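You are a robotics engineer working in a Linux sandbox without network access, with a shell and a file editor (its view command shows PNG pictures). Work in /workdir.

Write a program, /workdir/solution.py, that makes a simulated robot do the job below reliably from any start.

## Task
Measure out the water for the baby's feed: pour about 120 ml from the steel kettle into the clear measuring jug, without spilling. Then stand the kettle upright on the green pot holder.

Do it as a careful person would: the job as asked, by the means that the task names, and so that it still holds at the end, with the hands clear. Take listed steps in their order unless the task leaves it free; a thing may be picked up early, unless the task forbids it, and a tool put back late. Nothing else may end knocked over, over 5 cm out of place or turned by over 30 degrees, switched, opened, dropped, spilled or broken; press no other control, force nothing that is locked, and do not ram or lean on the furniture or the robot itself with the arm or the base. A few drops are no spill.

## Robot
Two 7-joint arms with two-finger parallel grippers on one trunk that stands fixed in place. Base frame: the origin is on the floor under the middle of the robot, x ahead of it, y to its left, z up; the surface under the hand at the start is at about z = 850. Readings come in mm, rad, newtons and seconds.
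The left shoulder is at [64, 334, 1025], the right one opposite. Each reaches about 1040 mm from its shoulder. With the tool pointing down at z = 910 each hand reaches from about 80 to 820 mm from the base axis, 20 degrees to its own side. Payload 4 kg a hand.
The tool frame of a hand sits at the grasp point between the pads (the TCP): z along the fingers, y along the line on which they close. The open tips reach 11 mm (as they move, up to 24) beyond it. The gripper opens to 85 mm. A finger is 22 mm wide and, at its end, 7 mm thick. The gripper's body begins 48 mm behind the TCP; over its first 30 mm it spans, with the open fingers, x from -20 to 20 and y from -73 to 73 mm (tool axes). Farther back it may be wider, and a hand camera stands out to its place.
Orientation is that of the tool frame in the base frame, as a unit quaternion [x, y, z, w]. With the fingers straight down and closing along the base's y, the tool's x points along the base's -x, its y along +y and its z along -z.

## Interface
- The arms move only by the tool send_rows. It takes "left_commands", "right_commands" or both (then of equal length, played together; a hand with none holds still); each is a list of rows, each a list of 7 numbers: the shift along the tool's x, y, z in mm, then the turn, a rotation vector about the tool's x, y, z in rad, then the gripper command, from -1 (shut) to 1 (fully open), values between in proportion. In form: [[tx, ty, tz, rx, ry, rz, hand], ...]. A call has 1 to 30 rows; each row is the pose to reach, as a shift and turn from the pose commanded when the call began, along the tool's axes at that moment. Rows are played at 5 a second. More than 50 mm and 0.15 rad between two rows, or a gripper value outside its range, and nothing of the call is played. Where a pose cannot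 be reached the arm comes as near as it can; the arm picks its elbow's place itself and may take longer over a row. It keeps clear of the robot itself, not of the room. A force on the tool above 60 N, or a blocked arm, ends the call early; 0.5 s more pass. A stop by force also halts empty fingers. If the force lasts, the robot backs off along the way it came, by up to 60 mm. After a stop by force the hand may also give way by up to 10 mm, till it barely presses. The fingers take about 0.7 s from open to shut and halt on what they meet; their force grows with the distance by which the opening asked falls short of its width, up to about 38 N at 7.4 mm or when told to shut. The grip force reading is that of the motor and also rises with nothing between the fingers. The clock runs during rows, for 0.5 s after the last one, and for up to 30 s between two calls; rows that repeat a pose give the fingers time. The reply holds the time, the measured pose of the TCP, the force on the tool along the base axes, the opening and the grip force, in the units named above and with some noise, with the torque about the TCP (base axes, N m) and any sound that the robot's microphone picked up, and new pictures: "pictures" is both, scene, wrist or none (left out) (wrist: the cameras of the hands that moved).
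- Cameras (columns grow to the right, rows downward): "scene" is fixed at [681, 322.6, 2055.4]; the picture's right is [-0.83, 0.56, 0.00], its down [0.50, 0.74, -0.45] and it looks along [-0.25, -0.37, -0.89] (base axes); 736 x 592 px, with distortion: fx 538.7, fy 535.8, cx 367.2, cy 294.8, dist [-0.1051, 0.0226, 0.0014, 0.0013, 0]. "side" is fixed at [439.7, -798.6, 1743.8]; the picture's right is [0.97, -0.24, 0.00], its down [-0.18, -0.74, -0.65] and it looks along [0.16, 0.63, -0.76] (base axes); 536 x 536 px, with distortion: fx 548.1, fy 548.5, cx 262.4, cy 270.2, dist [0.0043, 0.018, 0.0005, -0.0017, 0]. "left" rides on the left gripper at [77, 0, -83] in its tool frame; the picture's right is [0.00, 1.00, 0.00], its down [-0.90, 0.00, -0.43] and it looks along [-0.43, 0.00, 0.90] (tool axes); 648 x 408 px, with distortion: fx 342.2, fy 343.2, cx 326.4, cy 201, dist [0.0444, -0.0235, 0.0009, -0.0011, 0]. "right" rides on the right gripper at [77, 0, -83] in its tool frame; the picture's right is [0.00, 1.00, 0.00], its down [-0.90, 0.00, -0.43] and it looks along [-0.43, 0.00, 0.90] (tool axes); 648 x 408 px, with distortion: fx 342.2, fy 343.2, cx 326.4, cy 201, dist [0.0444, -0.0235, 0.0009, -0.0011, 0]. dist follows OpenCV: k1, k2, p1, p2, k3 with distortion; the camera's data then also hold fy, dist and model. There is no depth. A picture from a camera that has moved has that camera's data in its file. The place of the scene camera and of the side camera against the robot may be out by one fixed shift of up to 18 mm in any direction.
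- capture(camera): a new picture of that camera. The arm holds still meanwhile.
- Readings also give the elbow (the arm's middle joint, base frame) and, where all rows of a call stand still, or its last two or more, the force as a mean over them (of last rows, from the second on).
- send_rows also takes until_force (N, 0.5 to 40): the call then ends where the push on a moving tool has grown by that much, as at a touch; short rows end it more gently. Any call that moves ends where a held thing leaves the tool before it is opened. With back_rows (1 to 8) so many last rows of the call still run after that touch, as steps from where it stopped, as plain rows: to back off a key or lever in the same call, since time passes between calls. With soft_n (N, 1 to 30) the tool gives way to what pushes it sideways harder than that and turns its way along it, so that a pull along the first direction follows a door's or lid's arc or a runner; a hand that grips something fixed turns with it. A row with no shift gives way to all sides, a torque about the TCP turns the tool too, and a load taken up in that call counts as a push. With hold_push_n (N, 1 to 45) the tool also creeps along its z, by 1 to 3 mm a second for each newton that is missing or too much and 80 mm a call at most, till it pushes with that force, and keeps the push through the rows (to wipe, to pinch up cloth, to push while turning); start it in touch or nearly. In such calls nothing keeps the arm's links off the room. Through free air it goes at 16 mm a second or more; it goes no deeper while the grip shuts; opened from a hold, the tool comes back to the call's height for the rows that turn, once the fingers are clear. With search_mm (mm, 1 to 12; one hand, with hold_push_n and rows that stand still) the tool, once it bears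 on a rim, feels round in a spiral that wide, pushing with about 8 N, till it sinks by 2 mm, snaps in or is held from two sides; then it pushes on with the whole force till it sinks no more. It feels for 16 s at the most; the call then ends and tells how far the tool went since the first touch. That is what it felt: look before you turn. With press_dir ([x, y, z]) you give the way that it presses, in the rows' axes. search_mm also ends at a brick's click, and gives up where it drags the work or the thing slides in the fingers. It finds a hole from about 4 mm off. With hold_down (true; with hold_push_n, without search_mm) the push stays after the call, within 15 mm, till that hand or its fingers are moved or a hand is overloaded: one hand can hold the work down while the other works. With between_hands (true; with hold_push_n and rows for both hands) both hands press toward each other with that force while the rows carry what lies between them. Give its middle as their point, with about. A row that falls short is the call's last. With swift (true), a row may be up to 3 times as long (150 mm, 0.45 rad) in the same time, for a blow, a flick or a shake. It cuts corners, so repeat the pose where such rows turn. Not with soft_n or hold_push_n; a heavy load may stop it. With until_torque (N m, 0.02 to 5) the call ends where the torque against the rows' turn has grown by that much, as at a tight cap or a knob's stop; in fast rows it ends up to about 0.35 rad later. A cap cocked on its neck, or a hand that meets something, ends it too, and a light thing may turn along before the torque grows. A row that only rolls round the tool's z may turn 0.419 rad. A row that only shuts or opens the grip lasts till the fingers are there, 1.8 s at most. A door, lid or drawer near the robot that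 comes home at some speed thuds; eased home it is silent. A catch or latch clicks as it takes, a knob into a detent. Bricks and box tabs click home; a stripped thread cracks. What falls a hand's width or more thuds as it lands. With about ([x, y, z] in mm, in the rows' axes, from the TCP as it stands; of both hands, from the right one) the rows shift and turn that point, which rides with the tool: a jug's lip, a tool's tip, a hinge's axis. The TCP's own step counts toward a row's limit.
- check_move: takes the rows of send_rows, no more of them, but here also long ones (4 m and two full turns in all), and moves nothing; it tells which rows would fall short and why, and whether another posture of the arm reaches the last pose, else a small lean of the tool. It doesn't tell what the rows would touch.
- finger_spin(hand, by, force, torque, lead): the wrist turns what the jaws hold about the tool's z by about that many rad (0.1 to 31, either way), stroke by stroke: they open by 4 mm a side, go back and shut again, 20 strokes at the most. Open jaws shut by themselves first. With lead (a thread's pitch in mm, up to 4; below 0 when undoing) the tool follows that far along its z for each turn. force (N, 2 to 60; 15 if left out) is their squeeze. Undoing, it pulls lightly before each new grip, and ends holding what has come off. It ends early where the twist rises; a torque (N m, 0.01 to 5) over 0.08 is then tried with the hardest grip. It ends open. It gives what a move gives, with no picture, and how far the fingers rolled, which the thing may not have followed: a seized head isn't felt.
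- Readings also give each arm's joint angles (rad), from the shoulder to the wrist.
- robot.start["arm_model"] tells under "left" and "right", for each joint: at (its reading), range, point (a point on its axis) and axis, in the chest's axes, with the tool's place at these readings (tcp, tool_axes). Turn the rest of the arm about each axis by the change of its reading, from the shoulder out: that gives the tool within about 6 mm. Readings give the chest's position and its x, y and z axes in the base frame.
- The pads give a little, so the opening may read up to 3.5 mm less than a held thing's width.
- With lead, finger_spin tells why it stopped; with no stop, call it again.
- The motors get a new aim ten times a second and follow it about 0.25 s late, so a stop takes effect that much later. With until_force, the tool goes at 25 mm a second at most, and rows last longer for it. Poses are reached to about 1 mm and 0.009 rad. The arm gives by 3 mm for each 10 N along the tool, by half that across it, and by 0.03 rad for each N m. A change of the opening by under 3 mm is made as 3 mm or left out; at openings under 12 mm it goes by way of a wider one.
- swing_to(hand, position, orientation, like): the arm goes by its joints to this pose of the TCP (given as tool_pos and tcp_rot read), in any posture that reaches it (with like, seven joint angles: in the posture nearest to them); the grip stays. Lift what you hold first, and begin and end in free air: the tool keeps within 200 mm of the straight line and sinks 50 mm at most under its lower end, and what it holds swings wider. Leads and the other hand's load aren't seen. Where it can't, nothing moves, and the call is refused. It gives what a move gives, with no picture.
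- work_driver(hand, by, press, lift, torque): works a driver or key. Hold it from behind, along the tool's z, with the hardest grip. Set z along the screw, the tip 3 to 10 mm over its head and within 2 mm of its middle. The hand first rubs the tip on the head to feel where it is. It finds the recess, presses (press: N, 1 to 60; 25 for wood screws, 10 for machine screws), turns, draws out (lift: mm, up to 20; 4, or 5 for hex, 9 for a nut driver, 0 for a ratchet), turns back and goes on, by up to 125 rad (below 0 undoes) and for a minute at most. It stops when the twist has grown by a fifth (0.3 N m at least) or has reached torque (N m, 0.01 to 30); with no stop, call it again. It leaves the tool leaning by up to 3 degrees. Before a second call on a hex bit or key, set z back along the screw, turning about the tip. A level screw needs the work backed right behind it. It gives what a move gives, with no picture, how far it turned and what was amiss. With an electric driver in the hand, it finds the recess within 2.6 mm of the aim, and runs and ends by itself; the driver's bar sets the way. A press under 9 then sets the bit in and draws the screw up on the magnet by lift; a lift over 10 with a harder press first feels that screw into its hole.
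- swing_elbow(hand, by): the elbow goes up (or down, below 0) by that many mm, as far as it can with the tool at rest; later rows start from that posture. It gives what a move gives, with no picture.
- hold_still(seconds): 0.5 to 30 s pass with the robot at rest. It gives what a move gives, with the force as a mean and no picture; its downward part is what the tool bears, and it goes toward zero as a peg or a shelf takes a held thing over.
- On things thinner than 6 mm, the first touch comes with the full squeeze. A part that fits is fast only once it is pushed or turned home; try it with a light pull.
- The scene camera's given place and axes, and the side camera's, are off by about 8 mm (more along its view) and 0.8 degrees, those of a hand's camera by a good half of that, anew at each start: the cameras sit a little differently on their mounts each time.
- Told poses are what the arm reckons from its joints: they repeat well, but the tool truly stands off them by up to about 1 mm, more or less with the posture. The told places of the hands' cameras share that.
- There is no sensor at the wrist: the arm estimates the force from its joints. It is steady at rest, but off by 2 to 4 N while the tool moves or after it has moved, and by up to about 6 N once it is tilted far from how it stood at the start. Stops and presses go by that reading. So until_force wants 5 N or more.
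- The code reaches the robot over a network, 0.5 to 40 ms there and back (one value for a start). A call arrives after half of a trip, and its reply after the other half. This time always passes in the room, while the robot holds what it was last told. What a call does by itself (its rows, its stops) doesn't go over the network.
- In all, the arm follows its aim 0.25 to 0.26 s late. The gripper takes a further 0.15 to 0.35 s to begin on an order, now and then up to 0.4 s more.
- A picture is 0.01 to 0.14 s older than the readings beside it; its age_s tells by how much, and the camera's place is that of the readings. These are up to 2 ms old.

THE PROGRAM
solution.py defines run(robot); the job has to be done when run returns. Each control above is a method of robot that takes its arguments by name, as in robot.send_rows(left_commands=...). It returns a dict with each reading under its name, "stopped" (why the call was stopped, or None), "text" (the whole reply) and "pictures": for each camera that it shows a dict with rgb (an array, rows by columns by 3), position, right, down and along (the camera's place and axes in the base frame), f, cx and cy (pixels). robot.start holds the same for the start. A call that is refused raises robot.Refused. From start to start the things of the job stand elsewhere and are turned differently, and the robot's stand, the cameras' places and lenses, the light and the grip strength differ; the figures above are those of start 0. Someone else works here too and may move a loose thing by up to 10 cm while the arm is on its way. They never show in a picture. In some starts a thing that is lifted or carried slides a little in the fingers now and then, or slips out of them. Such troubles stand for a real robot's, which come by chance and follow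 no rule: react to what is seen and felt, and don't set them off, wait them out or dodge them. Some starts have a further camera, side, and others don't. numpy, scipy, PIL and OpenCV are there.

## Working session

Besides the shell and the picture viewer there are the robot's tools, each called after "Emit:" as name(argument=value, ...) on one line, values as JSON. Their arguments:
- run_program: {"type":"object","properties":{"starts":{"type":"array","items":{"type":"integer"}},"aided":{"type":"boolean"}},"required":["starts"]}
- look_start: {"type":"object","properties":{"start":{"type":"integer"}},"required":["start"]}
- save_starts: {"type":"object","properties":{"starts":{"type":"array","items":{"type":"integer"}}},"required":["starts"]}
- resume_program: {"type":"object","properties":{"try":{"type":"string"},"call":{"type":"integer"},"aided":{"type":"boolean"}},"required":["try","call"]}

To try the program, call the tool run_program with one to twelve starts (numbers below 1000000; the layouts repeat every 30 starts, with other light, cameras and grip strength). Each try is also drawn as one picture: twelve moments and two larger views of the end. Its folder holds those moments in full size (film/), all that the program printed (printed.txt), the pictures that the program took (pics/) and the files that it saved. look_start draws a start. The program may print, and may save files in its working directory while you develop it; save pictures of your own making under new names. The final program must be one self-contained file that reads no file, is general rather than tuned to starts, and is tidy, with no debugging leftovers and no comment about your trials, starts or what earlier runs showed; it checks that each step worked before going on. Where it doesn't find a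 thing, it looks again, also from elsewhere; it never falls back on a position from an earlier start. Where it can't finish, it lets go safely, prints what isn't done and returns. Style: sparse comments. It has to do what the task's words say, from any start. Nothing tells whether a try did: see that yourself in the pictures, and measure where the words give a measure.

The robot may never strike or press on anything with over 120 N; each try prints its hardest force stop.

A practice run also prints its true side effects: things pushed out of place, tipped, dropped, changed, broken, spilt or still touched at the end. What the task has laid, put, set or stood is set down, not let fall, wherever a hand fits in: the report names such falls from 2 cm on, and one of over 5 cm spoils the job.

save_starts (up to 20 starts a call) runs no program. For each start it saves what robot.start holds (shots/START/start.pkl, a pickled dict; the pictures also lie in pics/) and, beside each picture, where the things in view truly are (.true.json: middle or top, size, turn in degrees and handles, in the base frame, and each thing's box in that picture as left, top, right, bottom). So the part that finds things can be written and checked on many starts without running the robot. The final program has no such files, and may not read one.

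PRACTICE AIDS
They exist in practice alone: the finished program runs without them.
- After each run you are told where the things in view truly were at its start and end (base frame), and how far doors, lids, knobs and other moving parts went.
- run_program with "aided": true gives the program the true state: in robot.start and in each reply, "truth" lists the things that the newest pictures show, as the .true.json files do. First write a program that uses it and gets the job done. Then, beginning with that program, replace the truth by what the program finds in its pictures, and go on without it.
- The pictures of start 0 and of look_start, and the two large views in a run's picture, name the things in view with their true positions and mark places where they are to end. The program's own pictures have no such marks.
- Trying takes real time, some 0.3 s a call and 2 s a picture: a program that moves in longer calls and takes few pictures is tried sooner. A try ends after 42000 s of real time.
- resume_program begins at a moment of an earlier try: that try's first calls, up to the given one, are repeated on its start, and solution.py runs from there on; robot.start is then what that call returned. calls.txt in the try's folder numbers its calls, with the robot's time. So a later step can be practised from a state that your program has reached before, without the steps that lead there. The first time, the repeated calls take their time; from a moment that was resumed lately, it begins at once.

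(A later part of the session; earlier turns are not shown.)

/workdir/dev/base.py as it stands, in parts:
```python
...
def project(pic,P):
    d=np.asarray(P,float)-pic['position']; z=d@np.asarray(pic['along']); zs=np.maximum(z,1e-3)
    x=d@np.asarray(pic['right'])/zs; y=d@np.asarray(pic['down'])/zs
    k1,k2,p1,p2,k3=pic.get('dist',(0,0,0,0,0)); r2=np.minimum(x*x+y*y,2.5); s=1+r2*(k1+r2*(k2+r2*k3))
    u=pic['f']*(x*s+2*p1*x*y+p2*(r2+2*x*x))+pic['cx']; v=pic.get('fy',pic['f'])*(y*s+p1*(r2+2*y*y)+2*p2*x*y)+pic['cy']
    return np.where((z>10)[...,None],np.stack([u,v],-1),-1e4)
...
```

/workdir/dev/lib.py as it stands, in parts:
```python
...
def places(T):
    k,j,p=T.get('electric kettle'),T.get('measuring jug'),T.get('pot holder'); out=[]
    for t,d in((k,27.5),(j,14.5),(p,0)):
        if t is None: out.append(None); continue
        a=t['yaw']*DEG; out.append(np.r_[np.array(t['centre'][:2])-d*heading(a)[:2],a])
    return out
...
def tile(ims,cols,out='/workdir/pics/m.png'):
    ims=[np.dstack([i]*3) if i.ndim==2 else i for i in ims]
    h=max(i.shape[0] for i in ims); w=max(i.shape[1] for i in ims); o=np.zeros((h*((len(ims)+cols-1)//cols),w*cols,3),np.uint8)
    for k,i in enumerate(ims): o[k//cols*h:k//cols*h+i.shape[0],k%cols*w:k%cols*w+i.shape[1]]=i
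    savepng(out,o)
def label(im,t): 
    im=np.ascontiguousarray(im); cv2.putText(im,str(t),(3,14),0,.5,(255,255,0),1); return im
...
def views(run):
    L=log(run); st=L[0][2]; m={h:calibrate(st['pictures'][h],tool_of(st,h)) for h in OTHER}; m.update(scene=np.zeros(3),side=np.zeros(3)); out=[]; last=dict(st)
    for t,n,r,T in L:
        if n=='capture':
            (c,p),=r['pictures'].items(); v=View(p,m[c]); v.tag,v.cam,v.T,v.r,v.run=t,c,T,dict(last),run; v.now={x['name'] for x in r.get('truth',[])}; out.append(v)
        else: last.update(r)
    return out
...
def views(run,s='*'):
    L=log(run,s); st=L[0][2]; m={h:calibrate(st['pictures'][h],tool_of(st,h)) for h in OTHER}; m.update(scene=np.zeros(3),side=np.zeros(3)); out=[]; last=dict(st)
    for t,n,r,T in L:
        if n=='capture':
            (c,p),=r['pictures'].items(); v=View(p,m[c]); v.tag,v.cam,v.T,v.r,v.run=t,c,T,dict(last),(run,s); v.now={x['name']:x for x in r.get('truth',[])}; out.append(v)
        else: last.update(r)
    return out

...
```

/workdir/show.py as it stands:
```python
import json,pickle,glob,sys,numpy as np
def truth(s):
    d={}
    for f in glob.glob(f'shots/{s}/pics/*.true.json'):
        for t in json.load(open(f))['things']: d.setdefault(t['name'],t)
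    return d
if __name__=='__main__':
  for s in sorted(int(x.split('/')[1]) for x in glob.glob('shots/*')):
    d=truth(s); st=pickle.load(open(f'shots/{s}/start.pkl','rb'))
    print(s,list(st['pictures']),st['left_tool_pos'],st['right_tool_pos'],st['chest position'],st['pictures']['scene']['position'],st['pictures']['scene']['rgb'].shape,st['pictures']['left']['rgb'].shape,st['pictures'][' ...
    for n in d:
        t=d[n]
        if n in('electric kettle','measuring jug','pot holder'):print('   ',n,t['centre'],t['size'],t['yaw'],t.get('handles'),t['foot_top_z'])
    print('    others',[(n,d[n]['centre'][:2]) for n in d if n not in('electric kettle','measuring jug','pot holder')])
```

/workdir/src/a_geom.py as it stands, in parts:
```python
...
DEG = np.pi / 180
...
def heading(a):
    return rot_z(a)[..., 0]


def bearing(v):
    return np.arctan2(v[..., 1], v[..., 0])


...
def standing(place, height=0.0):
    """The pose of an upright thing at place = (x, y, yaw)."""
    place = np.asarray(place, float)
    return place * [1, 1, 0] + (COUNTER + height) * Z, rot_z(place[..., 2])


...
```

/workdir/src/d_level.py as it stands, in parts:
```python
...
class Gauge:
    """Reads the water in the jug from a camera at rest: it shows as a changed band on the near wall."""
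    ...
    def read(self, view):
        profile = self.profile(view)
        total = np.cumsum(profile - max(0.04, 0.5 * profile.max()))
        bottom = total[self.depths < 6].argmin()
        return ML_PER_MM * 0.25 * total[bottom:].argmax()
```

```bash
cd /workdir && ls -la runs/020_*/log.pkl && head -14 runs/020_start2/printed.txt | cut -c1-150; head -14 runs/020_start7/printed.txt | cut -c1-150; cat >> dev/lib.py <<'E'
def unwrapj(v,jug,s=.2,rng=(-70,70),zs=(-6,42),im=None,da=.5):
    foot=standing(jug)[0]; a0=bearing(v.eye-foot); a=a0+np.arange(*rng,da)*DEG; z=np.arange(zs[1],zs[0],-s)
    P=foot+(46.5+.07*(z[:,None,None]-3.5))*heading(a)+z[:,None,None]*Z
    uv=v.project(P).astype(np.float32); return cv2.remap(v.rgb if im is None else im,uv[...,0],uv[...,1],cv2.INTER_CUBIC)
def stretch(im):
    im=im.astype(float); lo,hi=np.percentile(im,(1,99.5)); return np.clip((im-lo)/(hi-lo)*255,0,255).astype(np.uint8)
E
cat > /tmp/a.py <<'E'
exec(open('/workdir/dev/lib.py').read())
ims=[]
for s in (0,2,7,15,21):
    V=views(20,s); e=[v for v in V if v.tag=='empty'][-1]; jug=places(e.T)[1]; P=[v for v in V if v.tag in('sip','poured')][-5:]
    g=Gauge(e,jug); row=[label(stretch(unwrapj(e,jug)),s)]
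    for p in P: row.append(label(np.clip(128+unwrapj(e,jug,im=p.light-e.light)*500,0,255).astype(np.uint8)[...,None].repeat(3,2),'%.0f'%g.read(p)))
    row+=[row[0]*0]*(6-len(row)); row.append(stretch(unwrapj(P[-1],jug)))
    ims+=row
tile(ims,7)
E
python3 /tmp/a.py
```

```text
-rw-r--r-- 1 agent agent 18453309 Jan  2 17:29 runs/020_start0/log.pkl
-rw-r--r-- 1 agent agent 16701094 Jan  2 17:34 runs/020_start15/log.pkl
-rw-r--r-- 1 agent agent 20998326 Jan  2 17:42 runs/020_start2/log.pkl
-rw-r--r-- 1 agent agent 15698556 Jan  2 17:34 runs/020_start21/log.pkl
-rw-r--r-- 1 agent agent  5205188 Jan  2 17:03 runs/020_start26/log.pkl
-rw-r--r-- 1 agent agent 20254831 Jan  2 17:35 runs/020_start7/log.pkl
39.9 take Hold(hand='right', side=-1, pitch=np.float64(0.20943951023931956))
47.8 shut gap 27.2 26.3 Fz -1.01 (1, 67.0, [741.0, -300.0, 947.0])
51.4 lift25 gap 28.0 26.1 Fz -12.55 est 0.9 true 0.0 rot [-0.  1. -0.] slide [ 2. -0. -1.] lip [3. 0. 2.] 2
55.3 lifted gap 28.4 26.8 Fz -11.87 est 0.6 true -0.7 rot [-0.  1.  0.] slide [ 2.  0. -1.] lip [ 3. -1.  4.] 2
55.3 pour 0.5864783817548772 135.0 0
70.3 ready gap 28.8 26.3 Fz -14.36 est 2.3 true 0.9 rot [0. 1. 0.] slide [ 2.  0. -1.] lip [3. 0. 4.] 2
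75.8 dry 0.030 gap 28.8 26.9 Fz -14.36 est 24.7 true 23.3 rot [ 1.  1. -0.] slide [ 1.  0. -1.] lip [1. 1. 5.] 2
102.0 onset 73.0 0.114 gap 21.2 26.6 Fz -14.36 est 72.9 true 72.8 rot [-2.  0. -2.] slide [ 1. -0. -5.] lip [ 5.  8. -0.] 2
109.3 sip 73.0 ml 0 gap 21.2 26.5 Fz -12.73 est 66.3 true 66.1 rot [-2.  0. -2.] slide [ 1. -0. -5.] lip [ 5.  8. -0.] 2
117.5 sip 76.0 ml 51 gap 21.2 27.2 Fz -12.7 est 68.9 true 67.3 rot [-2.  2. -1.] slide [ 0. -0. -6.] lip [1. 8. 2.] 2
125.6 sip 77.7 ml 86 gap 21.2 26.6 Fz -12.43 est 70.5 true 69.1 rot [-2.  1. -2.] slide [ 0. -0. -6.] lip [2. 9. 2.] 2
133.8 sip 78.9 ml 108 gap 21.2 27.0 Fz -11.72 est 71.9 true 70.4 rot [-2.  1. -2.] slide [ 0.  0. -5.] lip [1. 8. 2.] 2
142.1 sip 79.3 ml 77 gap 21.2 26.7 Fz -12.07 est 72.6 true 71.0 rot [-2.  2. -1.] slide [ 1.  0. -5.] lip [1. 7. 3.] 2
150.4 sip 81.0 ml 159 gap 21.2 27.0 Fz -10.4 est 74.1 true 72.7 rot [-2.  1. -2.] slide [ 1. -0. -6.] lip [2. 8. 3.] 2
40.0 tow right -65.0 [1012.96 -334.45   -2.5 ] [ 811.85 -394.9    -2.15]
47.0 shut gap 31.9 35.4 Fz 0.98 (0, -143.0, [990.0, -351.0, 946.0])
51.5 MOVED electric kettle [990.0, -351.0, 946.0] -143.0 [811.0, -425.0, 946.0] -132.0 send_rows
57.0 [ 828.4  -404.56   -2.3 ]
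68.1 take Hold(hand='right', side=1, pitch=np.float64(0.20943951023931956))
76.8 shut gap 26.4 36.0 Fz -0.27 (1, -131.0, [809.0, -427.0, 947.0])
80.3 lift25 gap 26.4 35.8 Fz -11.13 est -2.0 true -2.5 rot [-0.  0.  1.] slide [ 2.  2. -0.] lip [ 3. -0.  1.] 2
84.1 lifted gap 26.8 35.6 Fz -10.77 est 0.9 true -0.2 rot [-0.  1.  0.] slide [ 2.  1. -1.] lip [4. 1. 3.] 2
84.1 pour 0.5871052608450492 300.0 0
105.7 ready gap 27.3 36.2 Fz -9.36 est -0.3 true -1.9 rot [-1.  2.  1.] slide [ 2.  2. -0.] lip [4. 1. 6.] 2
110.7 dry 0.012 gap 27.3 35.6 Fz -9.36 est 24.6 true 23.1 rot [-0.  2.  0.] slide [2. 2. 0.] lip [1. 2. 7.] 2
132.2 onset 67.0 0.063 gap 21.1 36.1 Fz -9.36 est 66.7 true 67.2 rot [ 2. -1.  0.] slide [ 1.  2. -3.] lip [ 5. -2. -1.] 2
139.3 sip 67.0 ml 0 gap 21.1 36.1 Fz -10.35 est 60.2 true 60.4 rot [ 2. -0.  0.] slide [ 2.  2. -4.] lip [ 5. -2. -1.] 2
147.5 sip 70.0 ml 0 gap 21.1 35.8 Fz -8.65 est 63.1 true 63.2 rot [ 2. -0.  1.] slide [ 1.  2. -4.] lip [ 4. -2. -1.] 2
```

View /workdir/pics/m.png

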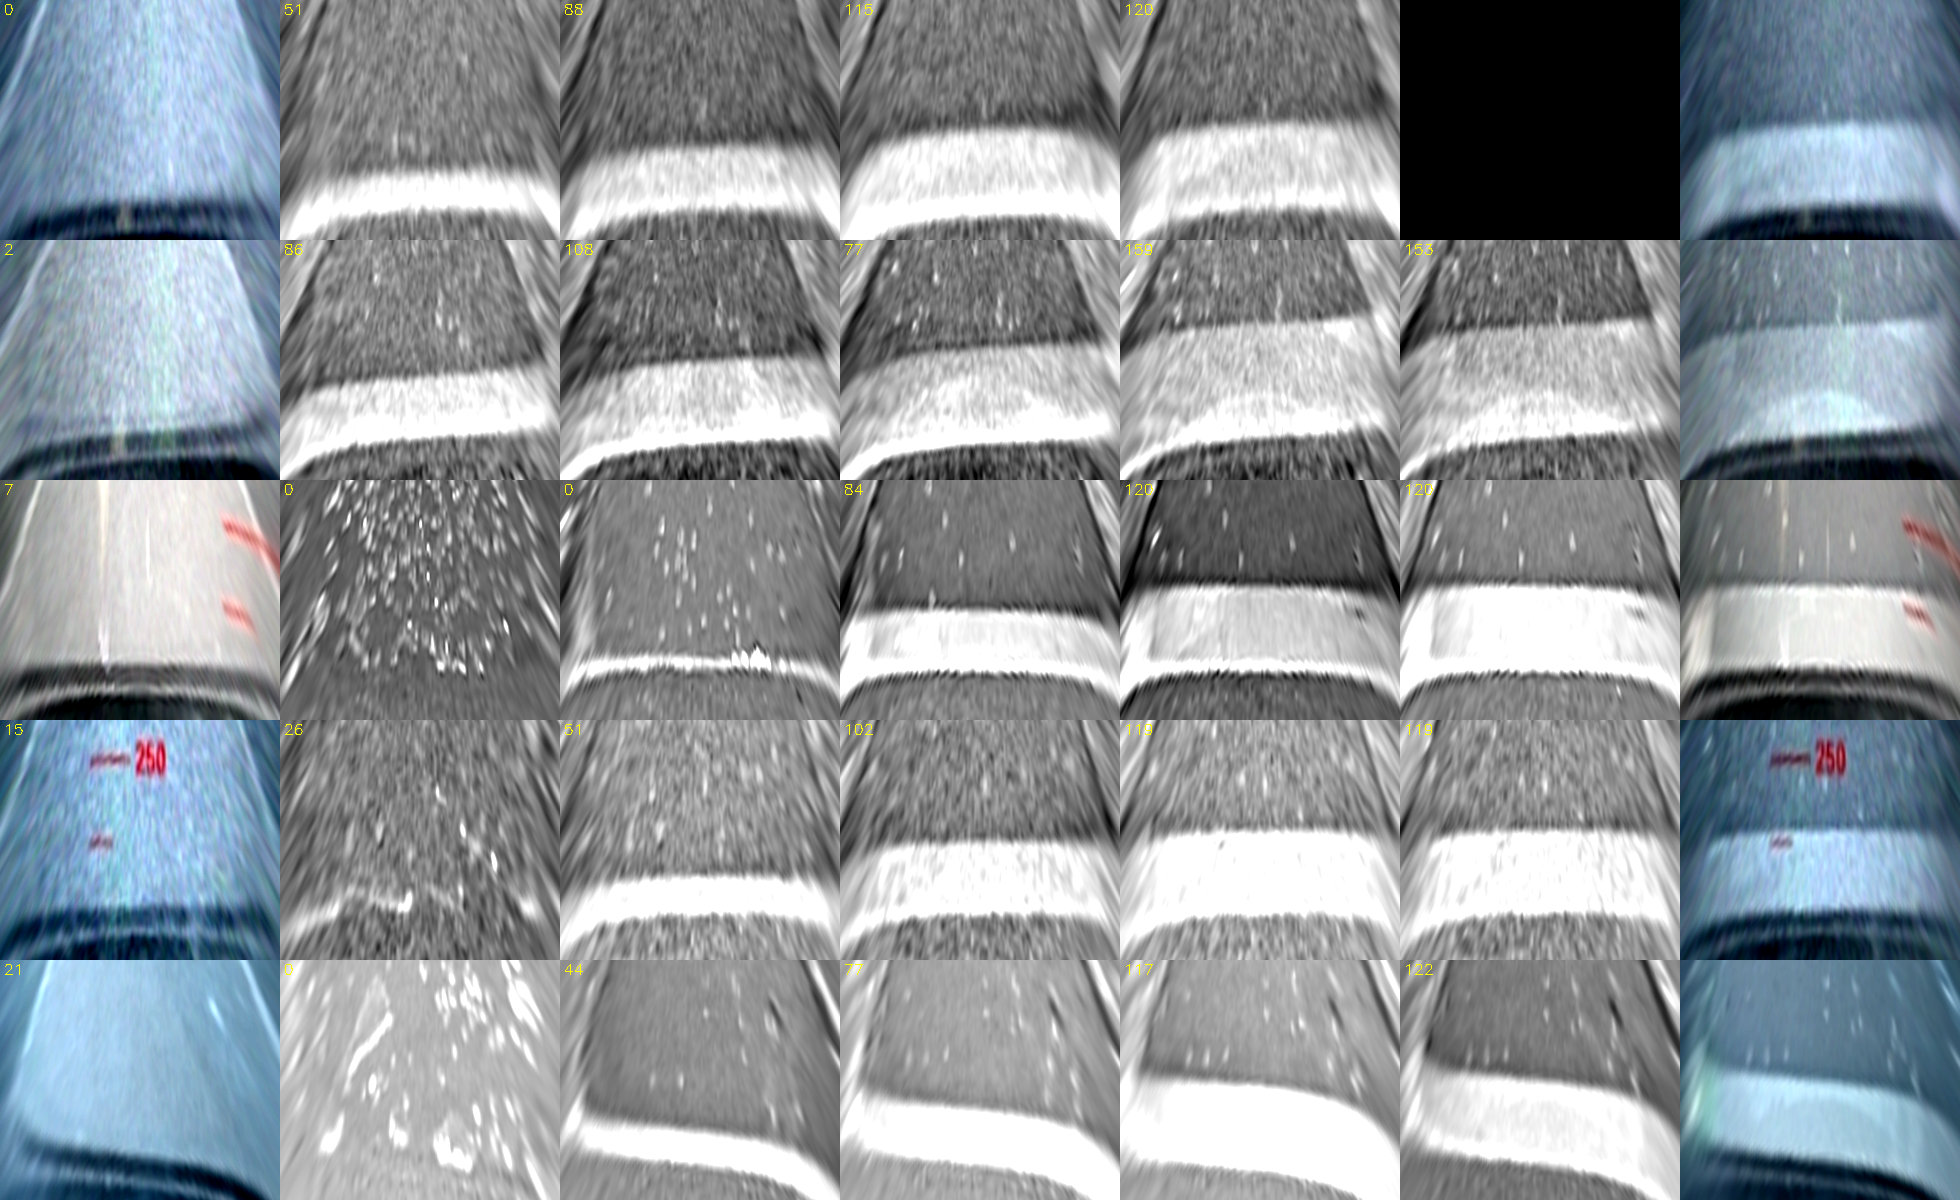

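```bash
cd /workdir; ls; wc -l src/* dev/*; cat src/a_geom.py src/b_view.py src/c_find.py src/d_level.py
```

```text
build.sh
dev
pics
runs
shots
show.py
solution.py
src
start0
  186 src/a_geom.py
   72 src/b_view.py
   20 src/c_find.py
   32 src/d_level.py
   90 src/e_room.py
  280 src/f_plan.py
   77 src/g_body.py
  246 src/h_job.py
   47 dev/aid.py
  166 dev/base.py
   28 dev/e1.py
   25 dev/e2.py
   11 dev/kin0.py
   88 dev/lib.py
   10 dev/mont.py
   39 dev/x1.py
   20 dev/x2.py
   24 dev/x3.py
 1461 total
"""Pour 120 ml from the kettle into the measuring jug, then stand the kettle on the pot holder.

Lengths are in mm and angles in rad. A pose is a pair (position, rotation matrix) in the base frame.
"""
from collections import namedtuple
from itertools import product

import cv2
import numpy as np
from scipy import ndimage
from scipy.optimize import minimize
from scipy.spatial import cKDTree
from scipy.spatial.transform import Rotation

TARGET_ML = 120
COUNTER = 850.0
DEG = np.pi / 180
X, Y, Z = np.eye(3)
OTHER = {"left": "right", "right": "left"}


class Trouble(Exception):
    """A step could not be done or did not work."""


# ---------------------------------------------------------------- geometry

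def unit(v):
    return v / (np.linalg.norm(v, axis=-1, keepdims=True) + 1e-12)


def wrap(a):
    return (a + np.pi) % (2 * np.pi) - np.pi


def rot_z(a):
    c, s, o = np.cos(a), np.sin(a), np.zeros(np.shape(a))
    return np.stack([c, -s, o, s, c, o, o, o, o + 1], -1).reshape(*np.shape(a), 3, 3)


def rot_y(a):
    c, s, o = np.cos(a), np.sin(a), np.zeros(np.shape(a))
    return np.stack([c, o, s, o, o + 1, o, -s, o, c], -1).reshape(*np.shape(a), 3, 3)


def heading(a):
    return rot_z(a)[..., 0]


def bearing(v):
    return np.arctan2(v[..., 1], v[..., 0])


def placed(pose, points):
    """Points (m, 3) of a frame, for one pose or an array of poses."""
    return pose[0][..., None, :] + points @ np.swapaxes(pose[1], -1, -2)


def compose(a, b):
    return a[0] + (a[1] @ b[0][..., None])[..., 0], a[1] @ b[1]


def inverse(pose):
    back = np.swapaxes(pose[1], -1, -2)
    return -(back @ pose[0][..., None])[..., 0], back


def shifted(pose, by):
    return pose[0] + by, pose[1]


def standing(place, height=0.0):
    """The pose of an upright thing at place = (x, y, yaw)."""
    place = np.asarray(place, float)
    return place * [1, 1, 0] + (COUNTER + height) * Z, rot_z(place[..., 2])


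def path_through(poses, step=25.0, turn=0.07):
    """Evenly spaced poses along straight legs, without the first."""
    points, frames = [], []
    for (p0, r0), (p1, r1) in zip(poses, poses[1:]):
        spin = Rotation.from_matrix(r0.T @ r1).as_rotvec()
        n = int(max(np.linalg.norm(p1 - p0) / step, np.linalg.norm(spin) / turn)) + 1
        t = np.arange(1, n + 1)[:, None] / n
        points.append(p0 + t * (p1 - p0))
        frames.append(r0 @ Rotation.from_rotvec(t * spin).as_matrix())
    return np.concatenate(points), np.concatenate(frames)


# ---------------------------------------------------------------- the arms

UPPER_ARM, FOREARM, HAND = 420.8, 314.3, 309.5
SHOULDER = {"left": np.array([60, 330, 1024.8]), "right": np.array([60, -330, 1024.8])}
JOINT_SIGN = {"left": np.array([-1, 1, 1, 1, 1, 1, 1]), "right": np.array([1, 1, -1, 1, -1, 1, -1])}
JOINT_MAX = np.array([3.054, 2.199, 3.054, 2.53, 3.054, 2.042, 3.054])
JOINT_MIN = np.where(np.arange(7) == 3, 0.035, -JOINT_MAX)
HAND_BALLS = np.array([[0, -36, 2, 16], [0, 36, 2, 16], [0, -48, -48, 22], [0, 48, -48, 22], [0, 0, -70, 34],
                       [0, 0, -115, 42], [0, 0, -165, 46], [0, 0, -215, 47], [0, 0, -262, 48],
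                       [74, 0, -88, 30], [55, -25, -165, 28], [55, 25, -165, 28]], float)
ARM_RADII = np.r_[HAND_BALLS[:, 3], [50] * 5, [55] * 5]
CAMERA_MOUNT = (np.array([77, 0, -83.0]), np.array([[0, 1, 0], [-0.903, 0, -0.43], [-0.43, 0, 0.903]]).T)


def forward(hand, q):
    """The tool's pose, and a point on and the direction of each joint's axis."""
    a = q * JOINT_SIGN[hand]
    point = np.broadcast_to(SHOULDER[hand], a.shape[:-1] + (3,))
    frame, points, axes = np.eye(3), [], []
    for i, (link, aside) in enumerate(zip((0, UPPER_ARM, 0, FOREARM, 0, HAND, 0), (0, 11.8, 0, -12.8, 0, 0, 0))):
        frame = frame @ (rot_y if i % 2 else rot_z)(a[..., i])
        points.append(point)
        axes.append(frame[..., 2 - i % 2] * JOINT_SIGN[hand][i])
        point = point + link * frame[..., 2] + aside * np.sign(SHOULDER[hand][1]) * frame[..., 1]
    return (point, frame * [-1, -1, 1]), np.stack(points, -2), np.stack(axes, -2)


def postures(hand, pose, swivels=(-40, -15, 15, 40)):
    """Joint angles (n, k, 7) for n poses: each swivel of the elbow, both ways of shoulder and wrist."""
    swivel, shoulder, wrist = np.array(list(product(np.array(swivels) * DEG, (1, -1), (1, -1)))).T
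    reach = (pose[0] - HAND * pose[1][..., 2] - SHOULDER[hand])[:, None]
    line = unit(reach)
    length = np.clip(np.linalg.norm(reach, axis=-1, keepdims=True), 150, UPPER_ARM + FOREARM - 0.01)
    along = (UPPER_ARM ** 2 - FOREARM ** 2 + length ** 2) / (2 * length)
    up = unit(Z - line * line[..., 2:])
    out = np.cross(up, line) * np.sign(SHOULDER[hand][1])
    across = np.cos(swivel)[:, None] * up + np.sin(swivel)[:, None] * out
    elbow = along * line + np.sqrt(UPPER_ARM ** 2 - along ** 2) * across
    a1 = bearing(elbow * shoulder[:, None])
    a2 = shoulder * np.arccos(np.clip(elbow[..., 2] / UPPER_ARM, -1, 1))
    frame = rot_z(a1) @ rot_y(a2)
    fore = (unit(line * length - elbow)[..., None, :] @ frame)[..., 0, :]
    a3, a4 = bearing(fore), np.arccos(np.clip(fore[..., 2], -1, 1))
    rest = np.swapaxes(frame @ rot_z(a3) @ rot_y(a4), -1, -2) @ (pose[1] * [-1, -1, 1])[:, None]
    a5 = bearing(rest[..., 2] * wrist[:, None])
    a6 = wrist * np.arccos(np.clip(rest[..., 2, 2], -1, 1))
    a7 = np.arctan2(wrist * rest[..., 2, 1], -wrist * rest[..., 2, 0])
    return np.stack([a1, a2, a3, a4, a5, a6, a7], -1) * JOINT_SIGN[hand]


def slack(q):
    """Distance to the nearest joint limit; the stretched elbow counts a little earlier."""
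    return np.minimum(q - JOINT_MIN - 0.1 * (np.arange(7) == 3), JOINT_MAX - q).min(-1)


def least_change(hand, q, error, rows=slice(None)):
    """The smallest change of the joints that makes up for these parts of the tool's error (shift, turn)."""
    (tcp, _), origins, axes = forward(hand, q)
    jac = np.concatenate([np.cross(axes, tcp[..., None, :] - origins) / 500, axes], -1)[..., rows]
    gram = np.swapaxes(jac, -1, -2) @ jac + 2e-4 * np.eye(jac.shape[-1])
    error = (error / [500, 500, 500, 1, 1, 1])[..., rows, None]
    return np.clip((jac @ np.linalg.solve(gram, error))[..., 0], -0.25, 0.25)


def predict(hand, q, paths):
    """The joints (n, t, 7) that rows along these paths lead to, and how far they fall short."""
    steps = max(len(p) for p, _ in paths)
    points, frames = (np.array([path[i][np.minimum(np.arange(steps), len(path[i]) - 1)] for path in paths])
                      for i in (0, 1))
    q = np.broadcast_to(q, (len(paths), 7))
    trail, miss = [], np.zeros(len(paths))
    for t in range(steps):
        for _ in range(3):
            tcp, frame = forward(hand, q)[0]
            error = np.concatenate([points[:, t] - tcp, np.cross(frame, frames[:, t], axis=1).sum(-1) / 2], -1)
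            q = q + least_change(hand, q, error)
        miss = np.maximum(miss, np.linalg.norm(error * [1, 1, 1, 300, 300, 300], axis=1))
        trail.append(q)
    return np.stack(trail, 1), miss


def arm_balls(hand, q):
    pose, joints, _ = forward(hand, q)
    shoulder, elbow, wrist = (joints[..., i:i + 1, :] for i in (0, 3, 5))
    t = np.arange(5)[:, None] / 5
    return np.concatenate([placed(pose, HAND_BALLS[:, :3]), wrist + t * (elbow - wrist),
                           elbow + t * (shoulder - elbow)], -2)


def shoulder_torque(hand, q, centre=None, weight=0.0):
    """What the shoulder bears (N m), with a weight (N) at this point of the tool's frame."""
    pose, joints, axes = forward(hand, q)
    shoulder, elbow, wrist = (joints[..., i, :] for i in (0, 3, 5))
    moment = 49.2 * (elbow - shoulder) + 29.8 * (wrist - elbow) + 10.3 * (pose[0] - wrist)
    if weight:
        moment = moment + weight * (pose[0] + pose[1] @ centre - shoulder)
    return np.abs(np.cross(moment, axes[..., 1, :])[..., 2]) / 1000


# ---------------------------------------------------------------- pictures

class View:
    """A picture, the pose of its camera, and the filtered images that the searches use."""

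    def __init__(self, picture, correction=(0, 0, 0)):
        self.rgb = np.asarray(picture["rgb"])
        self.axes = np.column_stack([picture[k] for k in ("right", "down", "along")]).astype(float)
        self.eye = np.asarray(picture["position"], float) + self.axes @ correction
        self.focal = np.array([picture["f"], picture.get("fy", picture["f"])], float)
        self.centre = np.array([picture["cx"], picture["cy"]], float)
        self.dist = np.asarray(picture.get("dist", np.zeros(5)), float)
        self.light = np.log(self.rgb.mean(2, dtype=np.float32) + 12)
        self.blurred = {}

    def project(self, points):
        c = (points - self.eye) @ self.axes
        n = c[..., :2] / np.maximum(c[..., 2:], 1)
        r2 = (n * n).sum(-1, keepdims=True)
        k1, k2, p1, p2, k3 = self.dist
        p = np.array([p2, p1])
        bent = n * (1 + r2 * (k1 + r2 * (k2 + r2 * k3)) + 2 * (n @ p)[..., None]) + r2 * p
        return np.where(r2 < 2.2, bent * self.focal + self.centre, -1000)

    def covers(self, pixels, margin=2):
        return ((pixels >= margin) & (pixels < np.array(self.light.shape[::-1]) - 1 - margin)).all(-1)

    def sample(self, image, pixels):
        flat = pixels.reshape(-1, 2).astype(np.float32)
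        grid = np.pad(flat, ((0, -len(flat) % 512), (0, 0))).reshape(-1, 512, 2)
        values = cv2.remap(image, grid, None, cv2.INTER_LINEAR, borderMode=cv2.BORDER_REPLICATE)
        return values.reshape(-1, *image.shape[2:])[:len(flat)].reshape(pixels.shape[:-1] + image.shape[2:])

    def contrast(self, strokes, blur):
        """Step and ridge in brightness across strokes (..., n, m, 3), each the mean along its stroke.

        The step is positive where the stroke's left side, as seen by the camera, is the lighter one.
        """
        if blur not in self.blurred:
            self.blurred[blur] = cv2.GaussianBlur(self.light, (0, 0), blur)
        pixels = self.project(strokes)
        aside = unit(np.gradient(pixels, axis=-2))[..., ::-1] * [1, -1] * (0.6 + 1.2 * blur)
        left, middle, right = self.sample(self.blurred[blur], np.stack([pixels + aside, pixels, pixels - aside]))
        seen = self.covers(pixels)
        step, ridge = left - right, middle - (left + right) / 2 - np.abs(left - right) / 4
        return (np.tanh(step / 0.3) * seen).mean(-1), (np.tanh(ridge / 0.15) * seen).mean(-1)


def strokes_along(corners, pieces=1, m=5):
    """A polyline as strokes (n, m, 3)."""
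    t = ((np.arange(pieces * m) + 0.5) / (pieces * m)).reshape(pieces, m, 1)
    corners = np.array(corners, float)
    return np.concatenate([a + t * (b - a) for a, b in zip(corners, corners[1:])])


def climb(score, guess, steps, rounds=6):
    """Pattern search for the best score, which is computed for many guesses at once."""
    moves = np.array(list(product((0, -1, 1), repeat=len(guess)))) * steps
    for _ in range(rounds):
        for _ in range(4):
            scores = score(guess + moves)
            guess = guess + moves[scores.argmax()]
            if not scores.argmax():
                break
        moves = moves / 2
    return guess, scores.max()


def plane(xs, ys, height=0.0):
    return np.stack(np.broadcast_arrays(xs[:, None], ys[None, :], COUNTER + height), -1)


def calibrate(picture, tool):
    """The hand camera's true offset, along its own axes, from where the open fingers show."""
    view = View(picture)
    finger = np.concatenate([
        strokes_along([(11, 44.5, 8.7), (11, 44.5, -26.5)], 3), strokes_along([(11, 49.5, -26.5), (11, 49.5, -3)], 2),
        strokes_along([(11, 49.5, -3), (11, 49.5, 8.7), (11, 42.6, 8.7), (-10.5, 42.6, 8.7), (-10.5, 42.6, -13)]),
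        strokes_along([(11, 44.5, -26.5), (11, 49.5, -26.5)])])
    strokes = placed(tool, np.concatenate([finger, (finger * [1, -1, 1])[:, ::-1]]))
    always_light = np.arange(20) % 10 < 5

    def score(offsets, blur=0.8):
        step = view.contrast(strokes - (offsets @ view.axes.T)[:, None, None], blur)[0]
        return np.where(always_light, step, np.abs(step)).mean(-1)

    offsets = np.array(list(product(np.arange(-14.0, 15), np.arange(-14.0, 15), np.arange(-20.0, 21, 2))))
    best = offsets[np.argsort(-score(offsets, 1.5))[:8]]
    offset, match = max((climb(score, o, np.array([0.5, 0.5, 1]), 4) for o in best), key=lambda fit: fit[1])
    return offset if match > 0.45 else np.zeros(3)


JUG_FLOOR, ML_PER_MM = 3.5, 7.3


class Gauge:
    """Reads the water in the jug from a camera at rest: it shows as a changed band on the near wall."""

    def __init__(self, empty, jug):
        floor = standing(jug, JUG_FLOOR)[0]
        self.depths = np.arange(-8, 50, 0.25)
        around = heading(bearing(empty.eye - floor) + np.linspace(-45, 45, 41) * DEG)
        depth = self.depths[:, None, None]
        self.wall = empty.project(floor + (46.5 + 0.07 * depth) * around + depth * Z)
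        self.floor = empty.project(floor + np.sqrt(np.arange(3000) / 2)[:, None] * heading(2.4 * np.arange(3000)))
        self.empty = empty

    def speckle(self, view):
        """How much the jug's floor has changed in fine detail, as it does with the first drops."""
        change = view.light - self.empty.light
        fine = cv2.GaussianBlur(change, (0, 0), 0.7) - cv2.GaussianBlur(change, (0, 0), 3)
        return np.percentile(np.abs(view.sample(fine, self.floor)), 97)

    def profile(self, view):
        change = ndimage.gaussian_filter(view.sample(view.light - self.empty.light, self.wall), (1, 1))
        return np.median(np.abs(change - np.median(change[self.depths > 35])), axis=1)

    def read(self, view):
        profile = self.profile(view)
        total = np.cumsum(profile - max(0.04, 0.5 * profile.max()))
        bottom = total[self.depths < 6].argmin()
        return ML_PER_MM * 0.25 * total[bottom:].argmax()
```

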